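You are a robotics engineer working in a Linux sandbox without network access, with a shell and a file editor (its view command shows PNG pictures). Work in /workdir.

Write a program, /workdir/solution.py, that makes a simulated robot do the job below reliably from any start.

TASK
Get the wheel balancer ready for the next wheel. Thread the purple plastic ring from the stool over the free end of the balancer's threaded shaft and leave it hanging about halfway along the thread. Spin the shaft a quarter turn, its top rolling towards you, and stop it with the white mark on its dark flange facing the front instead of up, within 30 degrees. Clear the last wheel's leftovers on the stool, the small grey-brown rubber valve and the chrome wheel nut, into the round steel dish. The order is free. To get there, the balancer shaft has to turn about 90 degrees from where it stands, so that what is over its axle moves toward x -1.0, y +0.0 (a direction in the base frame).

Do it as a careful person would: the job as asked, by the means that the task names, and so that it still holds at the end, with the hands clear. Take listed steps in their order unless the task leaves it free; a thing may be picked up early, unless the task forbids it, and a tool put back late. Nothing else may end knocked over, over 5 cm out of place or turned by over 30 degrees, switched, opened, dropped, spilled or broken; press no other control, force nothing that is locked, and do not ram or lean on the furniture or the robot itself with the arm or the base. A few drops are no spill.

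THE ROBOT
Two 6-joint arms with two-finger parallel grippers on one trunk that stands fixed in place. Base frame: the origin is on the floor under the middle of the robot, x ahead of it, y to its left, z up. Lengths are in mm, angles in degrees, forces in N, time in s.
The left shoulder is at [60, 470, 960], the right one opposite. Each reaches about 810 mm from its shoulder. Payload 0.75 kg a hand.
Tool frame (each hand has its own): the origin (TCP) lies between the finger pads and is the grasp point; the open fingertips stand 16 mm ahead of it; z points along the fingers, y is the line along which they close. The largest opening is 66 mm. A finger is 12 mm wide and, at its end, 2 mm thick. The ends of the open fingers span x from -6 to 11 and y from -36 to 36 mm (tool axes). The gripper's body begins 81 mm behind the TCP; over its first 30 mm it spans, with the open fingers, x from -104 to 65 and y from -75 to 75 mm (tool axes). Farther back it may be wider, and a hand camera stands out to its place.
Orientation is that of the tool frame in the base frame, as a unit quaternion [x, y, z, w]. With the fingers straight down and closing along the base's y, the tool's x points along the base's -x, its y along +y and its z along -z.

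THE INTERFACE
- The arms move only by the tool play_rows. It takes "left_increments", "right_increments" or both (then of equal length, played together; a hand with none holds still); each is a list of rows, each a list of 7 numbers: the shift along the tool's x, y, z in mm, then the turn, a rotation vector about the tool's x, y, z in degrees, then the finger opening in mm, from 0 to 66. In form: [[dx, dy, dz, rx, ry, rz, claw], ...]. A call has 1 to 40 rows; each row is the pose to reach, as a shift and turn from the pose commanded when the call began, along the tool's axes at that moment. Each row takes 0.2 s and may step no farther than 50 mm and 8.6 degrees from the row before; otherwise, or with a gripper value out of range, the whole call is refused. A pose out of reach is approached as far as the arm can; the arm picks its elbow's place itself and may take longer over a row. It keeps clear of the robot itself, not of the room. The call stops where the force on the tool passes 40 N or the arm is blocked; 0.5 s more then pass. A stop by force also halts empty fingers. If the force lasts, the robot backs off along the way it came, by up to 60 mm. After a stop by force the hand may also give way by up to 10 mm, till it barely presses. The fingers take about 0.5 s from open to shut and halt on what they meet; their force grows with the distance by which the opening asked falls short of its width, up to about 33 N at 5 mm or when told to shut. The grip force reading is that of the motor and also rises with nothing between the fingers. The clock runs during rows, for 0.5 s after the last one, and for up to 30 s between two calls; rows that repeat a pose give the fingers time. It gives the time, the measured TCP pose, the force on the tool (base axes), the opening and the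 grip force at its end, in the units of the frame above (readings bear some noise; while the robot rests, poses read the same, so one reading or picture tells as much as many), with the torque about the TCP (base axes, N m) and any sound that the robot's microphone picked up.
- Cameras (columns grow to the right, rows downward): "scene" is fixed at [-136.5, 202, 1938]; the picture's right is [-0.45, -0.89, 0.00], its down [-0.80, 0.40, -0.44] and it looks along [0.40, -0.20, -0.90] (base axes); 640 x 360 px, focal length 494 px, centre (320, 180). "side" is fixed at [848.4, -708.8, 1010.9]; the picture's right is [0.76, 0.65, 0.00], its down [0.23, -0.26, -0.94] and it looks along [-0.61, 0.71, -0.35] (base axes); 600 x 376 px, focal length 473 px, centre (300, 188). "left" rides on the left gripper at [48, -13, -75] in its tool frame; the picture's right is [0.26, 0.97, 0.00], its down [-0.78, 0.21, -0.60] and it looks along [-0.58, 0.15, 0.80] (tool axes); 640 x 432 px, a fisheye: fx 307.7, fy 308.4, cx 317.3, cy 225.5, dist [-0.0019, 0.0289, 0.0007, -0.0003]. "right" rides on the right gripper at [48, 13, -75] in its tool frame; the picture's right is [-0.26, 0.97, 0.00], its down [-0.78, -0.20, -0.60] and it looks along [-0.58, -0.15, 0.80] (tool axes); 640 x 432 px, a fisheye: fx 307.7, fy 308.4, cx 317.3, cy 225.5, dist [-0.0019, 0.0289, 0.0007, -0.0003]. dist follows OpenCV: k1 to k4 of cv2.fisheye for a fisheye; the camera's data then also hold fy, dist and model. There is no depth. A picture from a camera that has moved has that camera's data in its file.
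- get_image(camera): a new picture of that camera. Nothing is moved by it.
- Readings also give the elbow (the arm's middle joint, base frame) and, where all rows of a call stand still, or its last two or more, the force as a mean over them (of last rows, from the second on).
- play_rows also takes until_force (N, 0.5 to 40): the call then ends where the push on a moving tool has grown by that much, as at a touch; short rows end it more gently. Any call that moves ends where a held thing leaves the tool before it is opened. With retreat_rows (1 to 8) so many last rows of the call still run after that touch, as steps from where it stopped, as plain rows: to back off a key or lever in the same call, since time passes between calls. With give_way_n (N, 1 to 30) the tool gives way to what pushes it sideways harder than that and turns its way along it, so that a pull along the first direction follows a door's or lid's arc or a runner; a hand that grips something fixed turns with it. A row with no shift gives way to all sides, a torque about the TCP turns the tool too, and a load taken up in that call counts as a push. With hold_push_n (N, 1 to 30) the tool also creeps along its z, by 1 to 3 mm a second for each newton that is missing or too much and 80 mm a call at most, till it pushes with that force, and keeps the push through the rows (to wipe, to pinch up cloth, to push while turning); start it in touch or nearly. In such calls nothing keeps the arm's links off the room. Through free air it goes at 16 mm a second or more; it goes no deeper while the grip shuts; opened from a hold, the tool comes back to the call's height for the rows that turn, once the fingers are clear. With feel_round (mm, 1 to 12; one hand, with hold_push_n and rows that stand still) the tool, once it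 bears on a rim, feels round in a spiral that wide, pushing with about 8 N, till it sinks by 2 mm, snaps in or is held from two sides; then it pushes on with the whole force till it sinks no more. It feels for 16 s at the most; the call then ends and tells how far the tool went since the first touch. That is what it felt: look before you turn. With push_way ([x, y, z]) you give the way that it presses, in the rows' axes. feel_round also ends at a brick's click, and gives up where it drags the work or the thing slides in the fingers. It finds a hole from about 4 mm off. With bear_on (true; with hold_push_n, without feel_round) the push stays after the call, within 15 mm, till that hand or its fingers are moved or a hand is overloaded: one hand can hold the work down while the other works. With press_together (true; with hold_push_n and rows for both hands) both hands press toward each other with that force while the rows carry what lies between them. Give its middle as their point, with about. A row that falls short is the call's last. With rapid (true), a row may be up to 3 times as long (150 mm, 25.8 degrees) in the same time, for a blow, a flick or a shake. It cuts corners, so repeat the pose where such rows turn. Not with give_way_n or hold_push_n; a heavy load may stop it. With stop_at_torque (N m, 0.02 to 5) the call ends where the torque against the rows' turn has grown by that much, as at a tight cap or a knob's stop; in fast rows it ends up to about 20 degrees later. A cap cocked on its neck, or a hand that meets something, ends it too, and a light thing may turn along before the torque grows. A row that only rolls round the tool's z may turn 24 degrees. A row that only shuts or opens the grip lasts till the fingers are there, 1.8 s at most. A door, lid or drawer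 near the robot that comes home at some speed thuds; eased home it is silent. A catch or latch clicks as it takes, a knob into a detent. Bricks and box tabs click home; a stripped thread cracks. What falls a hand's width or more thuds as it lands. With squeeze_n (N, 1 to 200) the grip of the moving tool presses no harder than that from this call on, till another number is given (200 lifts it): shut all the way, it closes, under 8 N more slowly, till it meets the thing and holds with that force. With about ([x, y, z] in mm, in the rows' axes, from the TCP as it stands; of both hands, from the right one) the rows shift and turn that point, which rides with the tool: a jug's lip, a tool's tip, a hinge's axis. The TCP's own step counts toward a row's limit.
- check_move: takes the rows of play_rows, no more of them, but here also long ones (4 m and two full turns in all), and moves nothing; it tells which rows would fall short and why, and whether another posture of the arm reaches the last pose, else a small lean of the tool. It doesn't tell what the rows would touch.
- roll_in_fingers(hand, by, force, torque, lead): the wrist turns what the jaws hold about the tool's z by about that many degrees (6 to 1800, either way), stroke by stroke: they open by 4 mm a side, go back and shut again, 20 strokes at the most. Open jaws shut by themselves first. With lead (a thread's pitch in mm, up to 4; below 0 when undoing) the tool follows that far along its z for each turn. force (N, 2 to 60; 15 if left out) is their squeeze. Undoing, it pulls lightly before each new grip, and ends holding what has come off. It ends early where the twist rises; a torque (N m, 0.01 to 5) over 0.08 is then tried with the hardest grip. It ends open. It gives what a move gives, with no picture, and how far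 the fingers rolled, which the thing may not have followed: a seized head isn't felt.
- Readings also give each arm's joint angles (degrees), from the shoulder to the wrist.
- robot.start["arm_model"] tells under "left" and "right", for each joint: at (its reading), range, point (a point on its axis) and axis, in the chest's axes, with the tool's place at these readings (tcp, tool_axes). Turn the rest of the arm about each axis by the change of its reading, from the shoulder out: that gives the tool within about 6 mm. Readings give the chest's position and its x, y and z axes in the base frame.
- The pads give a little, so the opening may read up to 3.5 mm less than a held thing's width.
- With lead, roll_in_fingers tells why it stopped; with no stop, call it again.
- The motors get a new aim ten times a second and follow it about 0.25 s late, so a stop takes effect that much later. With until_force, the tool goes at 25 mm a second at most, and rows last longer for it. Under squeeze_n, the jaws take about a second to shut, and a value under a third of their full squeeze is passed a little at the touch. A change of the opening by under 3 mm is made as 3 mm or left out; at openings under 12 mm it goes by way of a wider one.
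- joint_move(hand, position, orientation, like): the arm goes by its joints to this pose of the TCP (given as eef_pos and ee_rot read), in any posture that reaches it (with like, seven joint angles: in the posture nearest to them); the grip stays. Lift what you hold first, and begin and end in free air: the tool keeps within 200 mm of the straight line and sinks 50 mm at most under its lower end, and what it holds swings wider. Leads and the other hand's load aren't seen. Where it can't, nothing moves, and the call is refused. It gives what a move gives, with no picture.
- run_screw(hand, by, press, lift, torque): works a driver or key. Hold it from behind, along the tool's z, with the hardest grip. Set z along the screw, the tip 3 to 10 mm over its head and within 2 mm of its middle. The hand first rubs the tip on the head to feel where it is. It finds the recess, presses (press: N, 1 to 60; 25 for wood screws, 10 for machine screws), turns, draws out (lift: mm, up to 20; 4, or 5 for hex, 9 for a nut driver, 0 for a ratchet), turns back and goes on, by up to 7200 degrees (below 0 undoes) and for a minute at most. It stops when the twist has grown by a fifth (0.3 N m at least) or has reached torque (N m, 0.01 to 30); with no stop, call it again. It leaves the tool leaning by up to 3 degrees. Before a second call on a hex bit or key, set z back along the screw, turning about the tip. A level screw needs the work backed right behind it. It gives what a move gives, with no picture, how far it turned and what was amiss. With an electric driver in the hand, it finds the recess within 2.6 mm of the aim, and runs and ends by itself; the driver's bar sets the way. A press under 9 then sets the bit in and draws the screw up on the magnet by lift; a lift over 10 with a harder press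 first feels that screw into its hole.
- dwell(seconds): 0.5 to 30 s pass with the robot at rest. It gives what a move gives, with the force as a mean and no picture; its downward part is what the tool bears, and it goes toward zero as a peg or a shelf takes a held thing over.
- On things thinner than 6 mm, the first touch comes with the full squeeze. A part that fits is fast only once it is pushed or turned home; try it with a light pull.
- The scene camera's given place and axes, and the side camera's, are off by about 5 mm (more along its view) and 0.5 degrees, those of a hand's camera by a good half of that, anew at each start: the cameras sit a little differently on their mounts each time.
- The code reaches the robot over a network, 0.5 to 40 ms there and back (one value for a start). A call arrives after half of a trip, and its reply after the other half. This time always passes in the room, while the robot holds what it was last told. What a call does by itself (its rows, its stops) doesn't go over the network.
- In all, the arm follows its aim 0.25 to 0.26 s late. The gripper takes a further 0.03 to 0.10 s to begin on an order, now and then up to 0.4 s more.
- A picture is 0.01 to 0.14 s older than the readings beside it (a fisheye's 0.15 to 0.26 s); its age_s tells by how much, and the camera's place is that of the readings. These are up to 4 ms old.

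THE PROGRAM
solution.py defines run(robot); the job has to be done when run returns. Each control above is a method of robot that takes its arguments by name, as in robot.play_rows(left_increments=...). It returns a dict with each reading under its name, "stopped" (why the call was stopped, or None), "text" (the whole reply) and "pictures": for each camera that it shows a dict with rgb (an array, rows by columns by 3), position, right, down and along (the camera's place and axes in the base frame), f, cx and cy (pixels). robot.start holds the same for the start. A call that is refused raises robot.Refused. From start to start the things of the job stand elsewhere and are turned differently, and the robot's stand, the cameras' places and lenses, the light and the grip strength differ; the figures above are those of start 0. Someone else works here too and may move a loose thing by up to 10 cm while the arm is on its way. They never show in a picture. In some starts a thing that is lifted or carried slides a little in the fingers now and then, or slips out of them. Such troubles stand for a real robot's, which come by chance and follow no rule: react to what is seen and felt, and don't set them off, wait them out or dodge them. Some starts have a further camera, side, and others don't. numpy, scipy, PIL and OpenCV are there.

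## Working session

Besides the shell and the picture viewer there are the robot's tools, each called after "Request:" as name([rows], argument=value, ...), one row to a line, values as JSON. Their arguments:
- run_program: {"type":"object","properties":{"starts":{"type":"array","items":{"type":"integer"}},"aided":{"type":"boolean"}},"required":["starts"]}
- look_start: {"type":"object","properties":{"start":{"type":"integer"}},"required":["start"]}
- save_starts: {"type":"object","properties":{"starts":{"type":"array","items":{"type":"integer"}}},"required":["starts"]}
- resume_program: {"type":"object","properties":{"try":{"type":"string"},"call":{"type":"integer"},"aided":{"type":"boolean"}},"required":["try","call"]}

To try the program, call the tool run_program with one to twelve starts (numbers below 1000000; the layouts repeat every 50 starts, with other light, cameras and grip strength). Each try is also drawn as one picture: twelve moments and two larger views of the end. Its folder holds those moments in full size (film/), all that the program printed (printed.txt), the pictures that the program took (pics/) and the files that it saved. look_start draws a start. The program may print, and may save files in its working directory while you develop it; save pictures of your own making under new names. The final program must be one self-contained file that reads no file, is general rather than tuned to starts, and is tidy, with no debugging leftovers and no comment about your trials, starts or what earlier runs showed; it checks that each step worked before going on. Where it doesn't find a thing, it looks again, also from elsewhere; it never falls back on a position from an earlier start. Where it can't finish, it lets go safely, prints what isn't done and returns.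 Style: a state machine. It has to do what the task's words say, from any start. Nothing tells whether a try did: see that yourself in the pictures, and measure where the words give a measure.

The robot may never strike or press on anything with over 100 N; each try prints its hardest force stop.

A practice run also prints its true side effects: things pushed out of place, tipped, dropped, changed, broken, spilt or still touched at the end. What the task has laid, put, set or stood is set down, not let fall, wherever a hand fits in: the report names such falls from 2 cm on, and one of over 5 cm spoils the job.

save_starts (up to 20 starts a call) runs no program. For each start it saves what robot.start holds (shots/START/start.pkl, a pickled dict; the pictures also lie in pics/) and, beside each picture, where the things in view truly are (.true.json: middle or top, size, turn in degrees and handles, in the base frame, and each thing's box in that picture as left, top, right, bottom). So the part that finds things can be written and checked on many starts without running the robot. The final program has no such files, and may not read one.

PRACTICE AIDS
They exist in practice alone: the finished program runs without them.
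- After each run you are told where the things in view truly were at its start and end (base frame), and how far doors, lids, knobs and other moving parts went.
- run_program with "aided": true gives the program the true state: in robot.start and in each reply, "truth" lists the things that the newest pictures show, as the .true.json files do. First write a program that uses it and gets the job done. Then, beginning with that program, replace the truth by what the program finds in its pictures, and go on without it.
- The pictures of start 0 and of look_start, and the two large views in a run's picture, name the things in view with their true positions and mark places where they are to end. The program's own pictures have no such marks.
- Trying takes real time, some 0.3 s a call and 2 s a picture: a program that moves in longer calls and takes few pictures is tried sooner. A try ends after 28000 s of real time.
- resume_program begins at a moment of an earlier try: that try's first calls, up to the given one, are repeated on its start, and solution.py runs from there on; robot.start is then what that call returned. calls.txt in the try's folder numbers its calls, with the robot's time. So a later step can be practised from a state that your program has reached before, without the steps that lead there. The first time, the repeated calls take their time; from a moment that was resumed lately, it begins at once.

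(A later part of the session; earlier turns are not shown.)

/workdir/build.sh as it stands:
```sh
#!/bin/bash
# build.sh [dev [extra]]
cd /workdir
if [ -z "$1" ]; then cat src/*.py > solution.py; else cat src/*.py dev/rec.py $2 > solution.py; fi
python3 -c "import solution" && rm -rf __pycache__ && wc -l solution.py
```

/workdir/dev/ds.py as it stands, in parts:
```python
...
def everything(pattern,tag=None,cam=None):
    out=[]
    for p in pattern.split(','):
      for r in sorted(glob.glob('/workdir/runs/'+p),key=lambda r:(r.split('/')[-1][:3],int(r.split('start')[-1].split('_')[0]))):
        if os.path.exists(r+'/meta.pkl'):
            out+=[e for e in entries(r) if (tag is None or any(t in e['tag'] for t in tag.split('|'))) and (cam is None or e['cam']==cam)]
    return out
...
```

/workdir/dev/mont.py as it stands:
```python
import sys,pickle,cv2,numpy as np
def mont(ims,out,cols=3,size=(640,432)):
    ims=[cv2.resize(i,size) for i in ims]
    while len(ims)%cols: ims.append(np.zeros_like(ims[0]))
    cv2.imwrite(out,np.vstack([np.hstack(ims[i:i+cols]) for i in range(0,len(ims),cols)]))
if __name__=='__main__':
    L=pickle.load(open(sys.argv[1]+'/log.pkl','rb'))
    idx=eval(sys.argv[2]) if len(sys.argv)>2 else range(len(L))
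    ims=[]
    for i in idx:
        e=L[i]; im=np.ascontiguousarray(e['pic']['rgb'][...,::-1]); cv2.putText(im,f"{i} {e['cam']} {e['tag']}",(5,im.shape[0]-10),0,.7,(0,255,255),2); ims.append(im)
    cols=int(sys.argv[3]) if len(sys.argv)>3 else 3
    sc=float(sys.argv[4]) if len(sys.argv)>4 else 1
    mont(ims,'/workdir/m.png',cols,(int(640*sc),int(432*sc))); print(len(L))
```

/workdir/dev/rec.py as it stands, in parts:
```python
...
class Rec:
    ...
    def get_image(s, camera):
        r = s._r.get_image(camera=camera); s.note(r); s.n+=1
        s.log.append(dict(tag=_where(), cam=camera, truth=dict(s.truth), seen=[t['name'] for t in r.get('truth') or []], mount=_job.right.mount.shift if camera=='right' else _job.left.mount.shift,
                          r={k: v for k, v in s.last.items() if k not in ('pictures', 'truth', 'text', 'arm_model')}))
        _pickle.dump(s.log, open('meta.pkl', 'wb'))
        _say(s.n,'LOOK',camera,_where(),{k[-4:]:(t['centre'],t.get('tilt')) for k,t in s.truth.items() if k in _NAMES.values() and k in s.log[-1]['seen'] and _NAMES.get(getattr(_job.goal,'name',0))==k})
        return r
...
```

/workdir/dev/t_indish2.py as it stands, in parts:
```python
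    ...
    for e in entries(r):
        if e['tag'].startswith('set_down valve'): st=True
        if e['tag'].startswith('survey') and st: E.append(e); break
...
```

View /workdir/runs/031_start148/film.png

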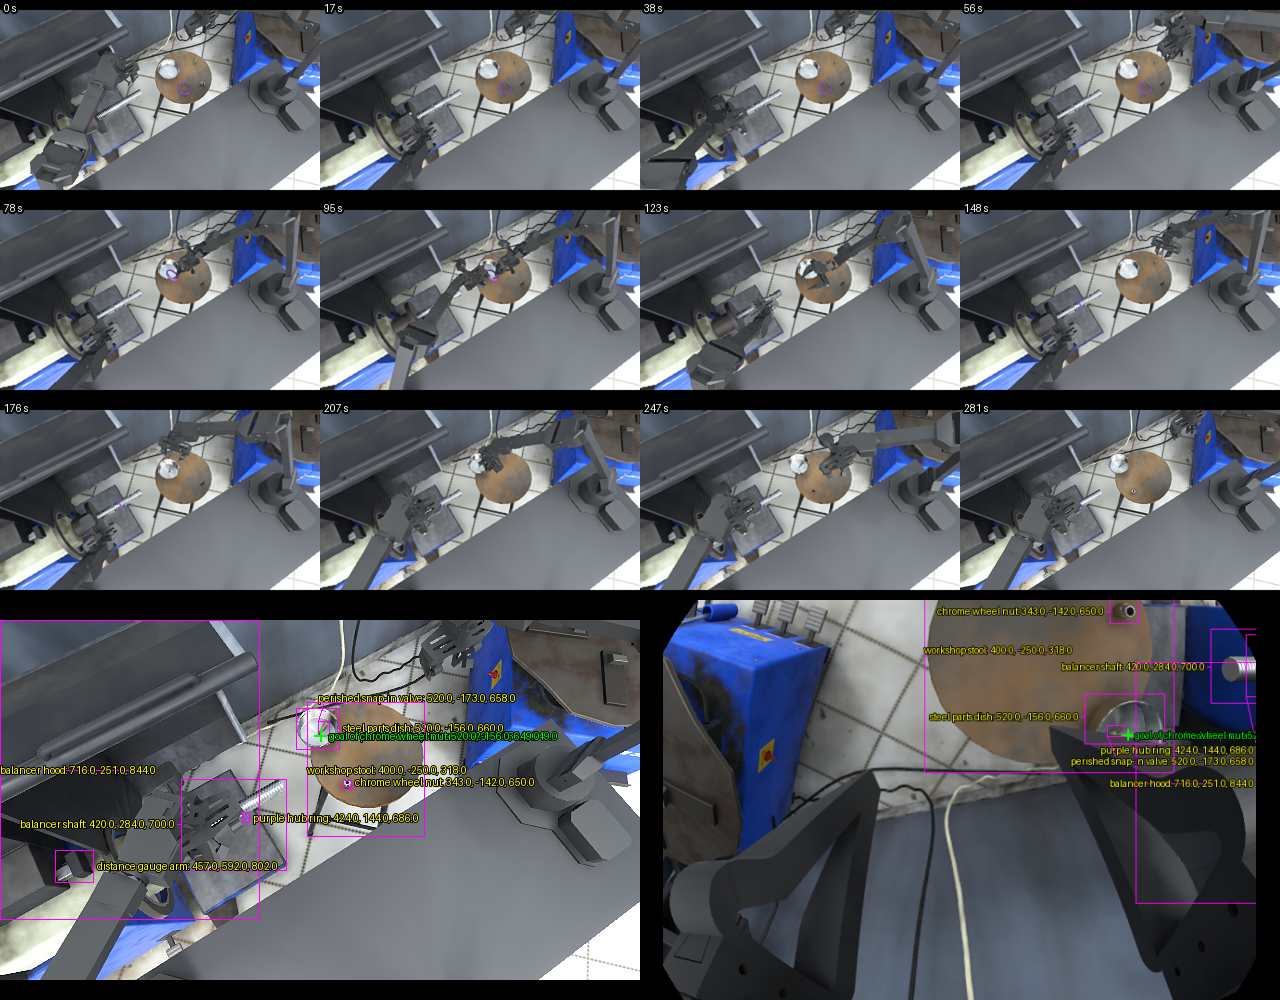

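```bash
cd /workdir && ls runs/031_start148 runs/031_start148/pics | head -120; sed -n '85,150p' runs/031_start148/calls.txt | paste - - - -; cat dev/ds.py
```

```text
runs/031_start148:
calls.txt
film
film.png
pics
printed.txt
solution.py

runs/031_start148/pics:
000_left.json
000_left.png
000_right.json
000_right.png
000_scene.json
000_scene.png
000_side.json
000_side.png
001_left.json
001_left.png
004_left.json
004_left.png
008_left.json
008_left.png
010_left.json
010_left.png
017_left.json
017_left.png
020_left.json
020_left.png
035_left.json
035_left.png
037_right.json
037_right.png
041_right.json
041_right.png
044_right.json
044_right.png
049_right.json
049_right.png
052_right.json
052_right.png
054_right.json
054_right.png
060_right.json
060_right.png
063_right.json
063_right.png
068_left.json
068_left.png
070_left.json
070_left.png
073_left.json
073_left.png
075_left.json
075_left.png
087_right.json
087_right.png
089_right.json
089_right.png
092_right.json
092_right.png
094_right.json
094_right.png
105_left.json
105_left.png
112_right.json
112_right.png
117_right.json
117_right.png
119_right.json
119_right.png
126_right.json
126_right.png
138_right.json
138_right.png
143_right.json
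143_right.png
145_right.json
145_right.png
153_right.json
153_right.png
169_right.json
169_right.png
172_right.json
172_right.png
175_right.json
175_right.png
179_right.json
179_right.png
182_right.json
182_right.png
187_right.json
187_right.png
190_right.json
190_right.png
193_right.json
193_right.png
197_right.json
197_right.png
200_right.json
200_right.png
205_right.json
205_right.png
208_right.json
208_right.png
212_right.json
212_right.png
215_right.json
215_right.png
218_right.json
218_right.png
223_right.json
223_right.png
226_right.json
226_right.png
230_right.json
230_right.png
233_right.json
233_right.png
236_right.json
85 131.9 s get_image	86 133.0 s play_rows	87 134.7 s play_rows	88 136.1 s play_rows
89 139.1 s joint_move	90 140.1 s dwell	91 140.1 s get_image	92 144.1 s play_rows
93 145.5 s joint_move	94 147.8 s play_rows	95 147.9 s get_image	96 151.1 s play_rows
97 151.1 s get_image	98 154.3 s play_rows	99 155.8 s play_rows	100 156.7 s play_rows
101 159.5 s play_rows	102 162.5 s play_rows	103 162.5 s get_image	104 163.4 s play_rows
105 166.0 s play_rows	106 168.3 s play_rows	107 171.1 s play_rows	108 172.0 s play_rows
109 173.5 s play_rows	110 175.9 s play_rows	111 177.4 s joint_move	112 178.4 s dwell
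113 178.4 s get_image	114 182.4 s play_rows	115 183.8 s joint_move	116 186.2 s play_rows
117 186.2 s get_image	118 188.5 s play_rows	119 188.5 s get_image	120 191.5 s play_rows
121 193.0 s play_rows	122 193.9 s play_rows	123 196.7 s play_rows	124 201.5 s play_rows
125 202.2 s play_rows	126 202.2 s get_image	127 203.3 s play_rows	128 204.2 s play_rows
129 206.1 s joint_move	130 207.4 s play_rows	131 210.4 s play_rows	132 213.3 s play_rows
133 214.8 s play_rows	134 215.8 s play_rows	135 218.3 s play_rows	136 220.4 s joint_move
137 223.2 s play_rows	138 224.5 s joint_move	139 225.5 s dwell	140 225.5 s get_image
141 227.2 s joint_move	142 228.2 s dwell	143 228.2 s get_image	144 229.5 s joint_move
145 230.5 s dwell	146 230.5 s get_image	147 231.9 s joint_move	148 232.9 s dwell
149 232.9 s get_image	150 234.3 s joint_move		
import sys,glob,json,pickle,os,cv2,numpy as np
sys.path.insert(0,'/workdir/dev')
from mont import mont
np.set_printoptions(precision=1, suppress=True, linewidth=190)
def source(*parts):
    import types
    m=types.ModuleType('sol'); sys.modules['sol']=m
    files=sorted(glob.glob('/workdir/src/*.py'))
    if parts: files=[f for f in files if os.path.basename(f)[0] in parts]
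    for f in files: exec(compile(open(f).read(),f,'exec'),m.__dict__)
    return m
def entries(run):
    M=pickle.load(open(run+'/meta.pkl','rb'))
    F=[f for f in sorted(glob.glob(run+'/pics/*.png'),key=lambda f:int(os.path.basename(f).split('_')[0])) if not os.path.basename(f).startswith('000_')]
    for e,f in zip(M,F): e['file']=f; e['run']=os.path.basename(run)
    return M[:len(F)]
def everything(pattern,tag=None,cam=None):
    out=[]
    for p in pattern.split(','):
      for r in sorted(glob.glob('/workdir/runs/'+p),key=lambda r:(r.split('/')[-1][:3],int(r.split('start')[-1].split('_')[0]))):
        if os.path.exists(r+'/meta.pkl'):
            out+=[e for e in entries(r) if (tag is None or any(t in e['tag'] for t in tag.split('|'))) and (cam is None or e['cam']==cam)]
    return out
def picture(e):
    d=json.load(open(e['file'][:-4]+'.json')); d['rgb']=cv2.imread(e['file'])[...,::-1].copy(); return d
_cast={}
def view(S,e):
    v=raw(S,e); k=e['run'],e['cam']
    if os.environ.get('NOWB'): return v
    if k not in _cast: _cast[k]=raw(S,[x for x in entries('/workdir/runs/'+e['run']) if x['cam']==e['cam']][0]).colour_cast()
    v.rgb=v.rgb/_cast[k]; return v
def raw(S,e):
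    from scipy.spatial.transform import Rotation
    r=e['r']; c=e['cam']
    return S.View(picture(e),np.array(r[c+'_eef_pos'],float),Rotation.from_quat(r[c+'_ee_rot']).as_matrix(),float(r[c+'_width']))
def bgr(e,label=True):
    im=cv2.imread(e['file'])
    if label: cv2.putText(im,f"{e['run']} {os.path.basename(e['file'])[:3]} {e['tag']}",(40,425),0,.55,(0,255,255),1)
    return im
def dots(im,px,col=(0,255,0),r=0):
    for u,v in np.asarray(px).reshape(-1,2):
        if np.isfinite(u+v) and abs(u)<1e4 and abs(v)<1e4: cv2.circle(im,(int(round(u)),int(round(v))),r,col,-1)
if __name__=='__main__':
    E=everything(sys.argv[1],sys.argv[2] if len(sys.argv)>2 and sys.argv[2] else None)
    if len(sys.argv)>5: E=eval('E['+sys.argv[5]+']')
    cols=int(sys.argv[3]) if len(sys.argv)>3 else 3; sc=float(sys.argv[4]) if len(sys.argv)>4 else 1
    mont([bgr(e) for e in E],'/workdir/m.png',cols,(int(640*sc),int(432*sc))); print(len(E))
```

```bash
cd /workdir && python3 - <<'EOF'
import sys,cv2; sys.path.insert(0,'dev')
from mont import mont
ims=[]
for n in (138,143,145,153,169,172):
    im=cv2.imread(f'runs/031_start148/pics/{n}_right.png'); cv2.putText(im,str(n),(40,425),0,.7,(0,255,255),2); ims.append(im)
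mont(ims,'m.png',2,(640,432))
EOF
cp solution.py /tmp/solution_031.py; ./build.sh dev
```

```text
1753 solution.py
```

View /workdir/m.png

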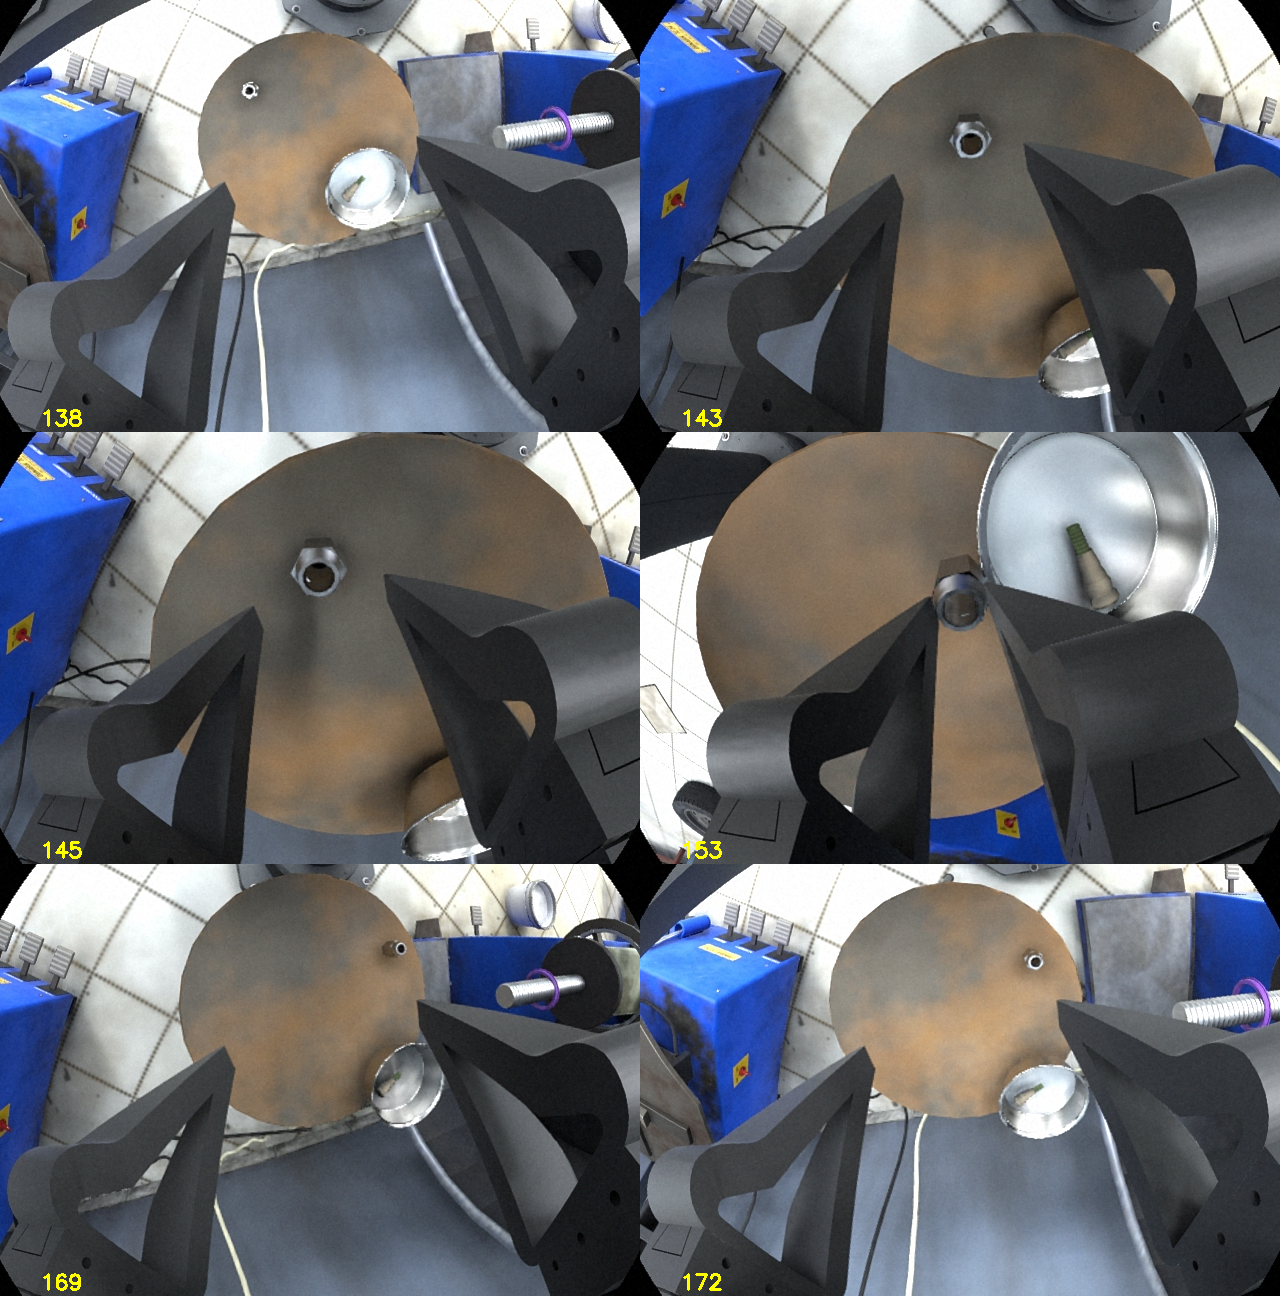

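Request:
run_program(starts=[148], aided=true)

```text
start 148: the program ran to its end; ended at 223 s after 137 calls; force stops 0; side effects: none; picture: runs/032_start148/film.png
truly, at the start (base frame, mm): purple hub ring middle [328.0, -209.0, 640.0], turned -7.0 degrees; balancer shaft thread top [420.0, 140.0, 718.0], turned 0.0 degrees; balancer shaft middle [420.0, 284.0, 700.0], turned to 0.0 degrees (shut 0.0, open 360.0); perished snap-in valve middle [436.0, -358.0, 644.0], turned -145.0 degrees; top dish top [463.0, -185.0, 649.0], turned 179.0 degrees; chrome wheel nut middle [297.0, -307.0, 650.0], turned 65.0 degrees; steel parts dish middle [463.0, -185.0, 660.0], turned 179.0 degrees; balancer hood middle [716.0, 251.0, 844.0], turned to 72.0 degrees (shut 0.0, open 72.0); workshop stool middle [400.0, -250.0, 318.0], turned -90.0 degrees
truly, at the end (base frame, mm): purple hub ring middle [424.0, 141.0, 686.0], turned 1.0 degrees; balancer shaft thread top [420.0, 140.0, 718.0], turned 0.0 degrees; balancer shaft middle [420.0, 284.0, 700.0], turned to 92.9 degrees (shut 0.0, open 360.0); perished snap-in valve middle [469.0, -201.0, 658.0], turned -144.0 degrees; top dish top [463.0, -185.0, 649.0], turned 179.0 degrees; chrome wheel nut middle [460.0, -167.0, 664.0], turned -23.0 degrees; steel parts dish middle [463.0, -185.0, 660.0], turned 179.0 degrees; balancer hood middle [716.0, 251.0, 844.0], turned to 72.0 degrees (shut 0.0, open 72.0); workshop stool middle [400.0, -250.0, 318.0], turned -90.0 degrees; distance gauge arm middle [457.0, 592.0, 802.0], slid to -0.0 (shut 0.0, open 190.0)
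truly, parts that move: balancer shaft turns from 0 (shut) to 360 (open) degrees: 0 at the start, 0 to 92.9 on the way, 92.9 at the end; balancer hood turns from 0 (shut) to 72 (open) degrees: 72 at the start, 72 to 72 on the way, 72 at the end; distance gauge arm slides from 0 (shut) to 190 (open) mm: -0 at the start, -0 to -0 on the way, -0 at the end
```

```bash
cd /workdir && tail -42 runs/032_start148/log.txt | cut -c1-230; cat > solution.py <<'EOF'
def run(robot):
    s=robot.start
    print({k:v for k,v in s.items() if k.startswith('right') or k in('t','stopped')})
    print(s.get('text','')[-400:])
    for cam in ('scene','right','side'):
        try: r=robot.get_image(camera=cam)
        except Exception as e: print(e); continue
        print(cam,[(t['name'],t['centre'],t.get('tilt')) for t in r.get('truth') or [] if any(w in t['name'] for w in ('nut','dish'))])
EOF
```

```text
      find_valve Sighting(centre=([ 452.3, -213.2,  649. ]), score=0.48085203766822815, axis=([ 0.6, -0.8,  0. ]))  0.8s
      find_standing_nut Sighting(centre=([ 436.2, -204.8,  649. ]), score=0.35349416732788086, axis=None)  0.0s
      plan_grasp [ 287.1 -315.8  655.4] y [-14.8  55.1  -0. ] z [ -6.7  -1.8 -56.6] 0.1s
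111   r grip 44.0 -> 44.0 0.0 F [13.  8.  1.]
113   r at [ 298.1 -311.6  737.2] err [1.6 1.7 2.4] F [-7. -3.  6.] w 44.0 j [ 32.  25. 130.   4.  32.  14.]
114 LOOK right pick wheel nut 80.0 {' nut': ([297.0, -307.0, 650.0], 0)}
      find_standing_nut Sighting(centre=([ 294.1, -311.5,  635. ]), score=1.1986145973205566, axis=None)  0.1s
      find_dish None  0.1s
      plan_grasp [ 297.  -310.7  655.4] y [-14.8  55.1  -0. ] z [ -6.7  -1.8 -56.6] 0.1s
115   r at [ 301.5 -309.9  695.5] err [-0.2 -0.5  0.4] F [-8. -5.  8.] w 44.0 j [ 32.  34. 127.   5.  26.  13.]
116 LOOK right pick wheel nut 40.0 {' nut': ([297.0, -307.0, 650.0], 0)}
      find_standing_nut Sighting(centre=([ 295.8, -311.2,  635. ]), score=0.9941253662109375, axis=None)  0.1s
      plan_grasp [ 298.7 -310.4  655.4] y [-14.8  55.1  -0. ] z [ -6.7  -1.8 -56.6] 0.1s
117   r at [ 298.8 -310.5  655.3] err [ 0.1 -0.1 -0.1] F [-5. -6. 10.] w 44.0 j [ 32.  41. 126.   6.  20.  11.]
118   r grip 0 -> 18.1 33.0 F [-9. -7.  9.]
119   r at [ 302.7 -307.6  669.9] err [4.  2.8 2.5] F [  8.   3. -14.] w 18.1 j [ 32.  38. 126.   5.  21.  12.]
      plan_lift [ 349.1 -282.9  721.4]  0.0s
120   r at [ 350.7 -282.7  724.2] err [1.6 0.2 2.8] F [ -4.  -2. -10.] w 18.1 j [ 32.  32. 117.   3.  36.  14.]
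      plan_set_down [ 460.1 -175.8  671.7] y [56.8  4.8  0.2] z [ -0.2   5.4 -56.7] 0.3s
122   r at [ 458.4 -177.2  718.8] err [-1.7 -1.4 -2.9] F [-16. -12.   4.] w 17.8 j [ 35.  48.  84.   6.  46. 115.]
123 LOOK right set_down wheel nut  {' nut': ([458.0, -173.0, 714.0], 3)}
      find_dish [ 461.1 -189.3  635. ]  0.1s
      plan_set_down [ 461.3 -172.2  671.7] y [56.8  4.8  0.2] z [ -0.2   5.4 -56.7] 0.0s
124   r at [ 461.  -171.7  718.5] err [-0.3  0.5 -0.3] F [-15. -11.   4.] w 17.8 j [ 35.  49.  83.   6.  47. 116.]
125   r at [ 460.2 -171.6  670. ] err [-1.1  0.6 -1.7] F [-14.  -9.   8.] w 17.8 j [ 35.  55.  81.   7.  42. 115.]
126   r grip 30.1 -> 30.0 0.0 F [ 6.  4. -1.]
127   r at [ 457.8 -171.7  741.7] err [-2.4 -0.4 -3.3] F [14. 10. -9.] w 30.0 j [ 35.  45.  84.   7.  49. 116.]
128   r at [ 458.7 -174.2  765.5] err [ 0.6 -0.1 -1.1] F [14. 11. -8.] w 30.0 j [ 35.  42.  84.   6.  51. 116.]
129   r at [ 457.1 -175.1  803.5] err [-1.6 -0.9 -1.5] F [-2. -3. -9.] w 30.0 j [ 35.  38.  83.   6.  57. 116.]
130   r grip 66.0 -> 65.9 0.0 F [7. 5. 1.]
133 LOOK right survey_stool wheel nut  {' nut': ([460.0, -167.0, 664.0], 0)}
      find_stool [ 385.2 -261.2  635. ]  0.0s
      find_dish [ 448.4 -198.   635. ]  0.1s
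      find_ring Ring(centre=([414.9, 112. , 697.7]), normal=([-0.1,  0. ,  1. ]), quality=(0.7032507134480585)) tool [-149.8  335.9  304.4] n [ 13.5   8.  -54.8] 0.3s
      find_valve Sighting(centre=([ 383.1, -416.9,  635. ]), score=0.05030195787549019, axis=([0.2, 1. , 0. ]))  0.9s
      find_standing_nut Sighting(centre=([ 484.4, -369.6,  635. ]), score=0.26164722442626953, axis=None)  0.1s
      find_lying_nut Sighting(centre=([ 300.3, -110.8,  635. ]), score=0.016068775206804276, axis=([1., 0., 0.]))  0.4s
      find_valve Sighting(centre=([ 451.7, -212.1,  649. ]), score=0.49109911918640137, axis=([ 0.6, -0.8,  0. ]))  0.8s
      find_standing_nut Sighting(centre=([ 446.8, -178.6,  649. ]), score=0.7575163841247559, axis=None)  0.0s
134   l at [300.5 248.2 851.4] err [ 1.6 -1.8  3.7] F [  9. -10.  -7.] w 65.9 j [ 58.   2. 140. -57.  31. 104.]
135   l at [300.2 248.3 851.6] err [-0.3  0.1  0.2] F [  9. -11.  -9.] w 65.9 j [ 58.   2. 140. -57.  31. 104.]
mounts [ 0.  -0.7  1. ] [ 0.  -1.4  1. ]
```

Request:
resume_program(try="031_start148", call=123, aided=true)

```text
start 148: the program crashed; ended at 197 s after 1 calls; force stops 0; side effects: spare nut is still touched; picture: runs/033_start148/film.png
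truly, at the start (base frame, mm): purple hub ring middle [328.0, -209.0, 640.0], turned -7.0 degrees; balancer shaft thread top [420.0, 140.0, 718.0], turned 0.0 degrees; balancer shaft middle [420.0, 284.0, 700.0], turned to 0.0 degrees (shut 0.0, open 360.0); perished snap-in valve middle [436.0, -358.0, 644.0], turned -145.0 degrees; top dish top [463.0, -185.0, 649.0], turned 179.0 degrees; chrome wheel nut middle [297.0, -307.0, 650.0], turned 65.0 degrees; steel parts dish middle [463.0, -185.0, 660.0], turned 179.0 degrees; balancer hood middle [716.0, 251.0, 844.0], turned to 72.0 degrees (shut 0.0, open 72.0); workshop stool middle [400.0, -250.0, 318.0], turned -90.0 degrees
truly, at the end (base frame, mm): purple hub ring middle [424.0, 144.0, 686.0], turned 4.0 degrees; balancer shaft thread top [420.0, 140.0, 718.0], turned 0.0 degrees; balancer shaft middle [420.0, 284.0, 700.0], turned to 93.5 degrees (shut 0.0, open 360.0); perished snap-in valve middle [467.0, -201.0, 658.0], turned -144.0 degrees; top dish top [463.0, -185.0, 649.0], turned 179.0 degrees; chrome wheel nut middle [344.0, -278.0, 698.0], turned 76.0 degrees; steel parts dish middle [463.0, -185.0, 660.0], turned 179.0 degrees; workshop stool middle [400.0, -250.0, 318.0], turned -90.0 degrees; distance gauge arm middle [457.0, 592.0, 802.0], slid to -0.0 (shut 0.0, open 190.0); balancer hood middle [716.0, 251.0, 844.0], turned to 72.0 degrees (shut 0.0, open 72.0)
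truly, parts that move: balancer shaft turns from 0 (shut) to 360 (open) degrees: 0 at the start, 0 to 93.5 on the way, 93.5 at the end; balancer hood turns from 0 (shut) to 72 (open) degrees: 72 at the start, 72 to 72 on the way, 72 at the end; distance gauge arm slides from 0 (shut) to 190 (open) mm: -0 at the start, -0 to -0 on the way, -0 at the end
{'stopped': None, 't': 196.7, 'right_eef_pos': [348.5, -280.7, 723.4], 'right_ee_rot': [-0.135, 0.99, -0.002, -0.049], 'right_wrist_force': [-4.7, -2.1, -9.2], 'right_mean force': [-4.44, -2.07, -9.37], 'right_torque': [0.26, -0.33, -0.03], 'right_width': 17.8, 'right_finger_force': 32.8, 'right_joint angles': [32.0, 32.5, 0.0, 117.1, 3.7, 35.7, 13.3], 'right_elbow': [239.0, -357.9, 1181.0], "right joints allow a turn about the tool's z of": [160.0, -190.0]}
 [-4.7, -2.1, -9.2]
right_mean force: [-4.44, -2.07, -9.37]
right_torque: [0.26, -0.33, -0.03]
right_width: 17.8
right_finger_force: 32.8
right_joint angles: [32.0, 32.5, 0.0, 117.1, 3.7, 35.7, 13.3]
right_elbow: [239.0, -357.9, 1181.0]
right joints allow a turn about the tool's z of: [160.0, -190.0]
chest position: [0.0, -0.1, 960.2]
chest axes: [[1.0, 0.0, 0.0], [0.0, 1.0, 0.0], [0.0, 0.0, 1.0]]
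Traceback (most recent call last):
  File "solution.py", line 8, in run
    print(cam,[(t['name'],t['centre'],t.get('tilt')) for t in r.get('truth') or [] if any(w in t['name'] for w in ('nut','dish'))])
                          ~^^^^^^^^^^
KeyError: 'centre'
```

Request:
resume_program(try="031_start148", call=124, aided=true)

```text
start 148: the program crashed; ended at 202 s after 1 calls; force stops 0; side effects: top dish was pushed out of place; spare nut is still touched; picture: runs/034_start148/film.png
truly, at the start (base frame, mm): purple hub ring middle [328.0, -209.0, 640.0], turned -7.0 degrees; balancer shaft thread top [420.0, 140.0, 718.0], turned 0.0 degrees; balancer shaft middle [420.0, 284.0, 700.0], turned to 0.0 degrees (shut 0.0, open 360.0); perished snap-in valve middle [436.0, -358.0, 644.0], turned -145.0 degrees; top dish top [463.0, -185.0, 649.0], turned 179.0 degrees; chrome wheel nut middle [297.0, -307.0, 650.0], turned 65.0 degrees; steel parts dish middle [463.0, -185.0, 660.0], turned 179.0 degrees; balancer hood middle [716.0, 251.0, 844.0], turned to 72.0 degrees (shut 0.0, open 72.0); workshop stool middle [400.0, -250.0, 318.0], turned -90.0 degrees
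truly, at the end (base frame, mm): purple hub ring middle [424.0, 144.0, 686.0], turned 4.0 degrees; balancer shaft thread top [420.0, 140.0, 718.0], turned 0.0 degrees; balancer shaft middle [420.0, 284.0, 700.0], turned to 93.5 degrees (shut 0.0, open 360.0); perished snap-in valve middle [522.0, -171.0, 660.0], turned -159.0 degrees; top dish top [522.0, -154.0, 650.0], turned 164.0 degrees; chrome wheel nut middle [457.0, -166.0, 696.0], turned -24.0 degrees; steel parts dish middle [523.0, -154.0, 661.0], turned 164.0 degrees; workshop stool middle [400.0, -250.0, 318.0], turned -90.0 degrees; distance gauge arm middle [457.0, 592.0, 802.0], slid to -0.0 (shut 0.0, open 190.0); balancer hood middle [716.0, 251.0, 844.0], turned to 72.0 degrees (shut 0.0, open 72.0)
truly, parts that move: balancer shaft turns from 0 (shut) to 360 (open) degrees: 0 at the start, 0 to 93.5 on the way, 93.5 at the end; balancer hood turns from 0 (shut) to 72 (open) degrees: 72 at the start, 72 to 72 on the way, 72 at the end; distance gauge arm slides from 0 (shut) to 190 (open) mm: -0 at the start, -0 to -0 on the way, -0 at the end
{'stopped': None, 't': 201.5, 'right_eef_pos': [457.8, -175.1, 719.7], 'right_ee_rot': [0.671, 0.74, 0.032, -0.034], 'right_wrist_force': [-11.3, -8.5, 5.1], 'right_torque': [0.03, 0.03, 0.02], 'right_width': 17.8, 'right_finger_force': 32.8, 'right_joint angles': [34.6, 47.6, 0.0, 84.2, 6.6, 45.7, 114.4], 'right_elbow': [274.8, -320.8, 1118.1], "right joints allow a turn about the tool's z of": [60.0, -290.0]}
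71, 0.74, 0.032, -0.034]
right_wrist_force: [-11.3, -8.5, 5.1]
right_torque: [0.03, 0.03, 0.02]
right_width: 17.8
right_finger_force: 32.8
right_joint angles: [34.6, 47.6, 0.0, 84.2, 6.6, 45.7, 114.4]
right_elbow: [274.8, -320.8, 1118.1]
right joints allow a turn about the tool's z of: [60.0, -290.0]
chest position: [0.0, -0.1, 960.2]
chest axes: [[1.0, 0.0, 0.0], [0.0, 1.0, 0.0], [0.0, 0.0, 1.0]]
Traceback (most recent call last):
  File "solution.py", line 8, in run
    print(cam,[(t['name'],t['centre'],t.get('tilt')) for t in r.get('truth') or [] if any(w in t['name'] for w in ('nut','dish'))])
                          ~^^^^^^^^^^
KeyError: 'centre'
```

Request:
resume_program(try="031_start148", call=125, aided=true)

```text
start 148: the program crashed; ended at 202 s after 1 calls; force stops 0; side effects: top dish is still touched; picture: runs/035_start148/film.png
truly, at the start (base frame, mm): purple hub ring middle [328.0, -209.0, 640.0], turned -7.0 degrees; balancer shaft thread top [420.0, 140.0, 718.0], turned 0.0 degrees; balancer shaft middle [420.0, 284.0, 700.0], turned to 0.0 degrees (shut 0.0, open 360.0); perished snap-in valve middle [436.0, -358.0, 644.0], turned -145.0 degrees; top dish top [463.0, -185.0, 649.0], turned 179.0 degrees; chrome wheel nut middle [297.0, -307.0, 650.0], turned 65.0 degrees; steel parts dish middle [463.0, -185.0, 660.0], turned 179.0 degrees; balancer hood middle [716.0, 251.0, 844.0], turned to 72.0 degrees (shut 0.0, open 72.0); workshop stool middle [400.0, -250.0, 318.0], turned -90.0 degrees
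truly, at the end (base frame, mm): purple hub ring middle [424.0, 144.0, 686.0], turned 4.0 degrees; balancer shaft thread top [420.0, 140.0, 718.0], turned 0.0 degrees; balancer shaft middle [420.0, 284.0, 700.0], turned to 93.5 degrees (shut 0.0, open 360.0); perished snap-in valve middle [495.0, -191.0, 658.0], turned -164.0 degrees; top dish top [497.0, -174.0, 649.0], turned 159.0 degrees; chrome wheel nut middle [316.0, -293.0, 650.0], turned 77.0 degrees; steel parts dish middle [497.0, -174.0, 660.0], turned 159.0 degrees; workshop stool middle [400.0, -250.0, 318.0], turned -90.0 degrees; distance gauge arm middle [457.0, 592.0, 802.0], slid to -0.0 (shut 0.0, open 190.0); balancer hood middle [716.0, 251.0, 844.0], turned to 72.0 degrees (shut 0.0, open 72.0)
truly, parts that move: balancer shaft turns from 0 (shut) to 360 (open) degrees: 0 at the start, 0 to 93.5 on the way, 93.5 at the end; balancer hood turns from 0 (shut) to 72 (open) degrees: 72 at the start, 72 to 72 on the way, 72 at the end; distance gauge arm slides from 0 (shut) to 190 (open) mm: -0 at the start, -0 to -0 on the way, -0 at the end
{'stopped': None, 't': 201.8, 'right_eef_pos': [435.3, -184.7, 695.7], 'right_ee_rot': [0.669, 0.742, 0.02, -0.038], 'right_wrist_force': [-19.7, -13.7, 13.6], 'right_mean force': [-19.51, -13.87, 13.27], 'right_torque': [0.26, -0.33, -0.03], 'right_width': 0.0, 'right_finger_force': 25.5, 'right_joint angles': [35.2, 48.2, 0.0, 89.2, 7.3, 41.5, 113.9], 'right_elbow': [275.0, -317.9, 1115.0], "right joints allow a turn about the tool's z of": [60.0, -290.0]}
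13.7, 13.6]
right_mean force: [-19.51, -13.87, 13.27]
right_torque: [0.26, -0.33, -0.03]
right_width: 0.0
right_finger_force: 25.5
right_joint angles: [35.2, 48.2, 0.0, 89.2, 7.3, 41.5, 113.9]
right_elbow: [275.0, -317.9, 1115.0]
right joints allow a turn about the tool's z of: [60.0, -290.0]
chest position: [-0.2, -0.1, 960.2]
chest axes: [[1.0, 0.0, 0.0002], [0.0, 1.0, 0.0], [-0.0002, 0.0, 1.0]]
Traceback (most recent call last):
  File "solution.py", line 8, in run
    print(cam,[(t['name'],t['centre'],t.get('tilt')) for t in r.get('truth') or [] if any(w in t['name'] for w in ('nut','dish'))])
                          ~^^^^^^^^^^
KeyError: 'centre'
```

```bash
cd /workdir && cp /tmp/solution_031.py solution.py && cat dev/x_slide.py; python3 - <<'EOF'
import sys; sys.path.insert(0,'dev')
from ds import *
for tag,out in (('set_down wheel nut','m.png'),('set_down valve','m2.png')):
    E=everything('020*,024*,025*,027*,032*',tag)
    ims=[]
    for e in E:
        im=cv2.imread(e['file'])[90:250,250:390].copy(); cv2.putText(im,e['run'].split('start')[1],(2,155),0,.45,(0,255,255),1); ims.append(im)
    mont(ims,out,10,(140,160)); print(len(E))
EOF
```

```text
def PREPARE(job):
    job.met|={VALVE,NUT}; job.rounds[VALVE]=job.rounds[NUT]=99
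    k=int(job.link.robot.start['left_eef_pos'][0]*10)%4
    def thread_ring():
        arm,(entry,axes)=job.left,job.entry
        arm.move(entry+25*LEFT,axes,pace=6)
        off=[-70,45,-45,-90][k]; _say('OFFSET',off); print('offset',off)
        m=entry+(125+off)*LEFT
        arm.move(m,axes,pace=10); arm.move(m-5*UP,axes); arm.load=None; arm.grip(36); arm.move(arm.position-90*axes[:,2])
        return State.GAUGE_SHAFT
    job.thread_ring=thread_ring
59
57
```

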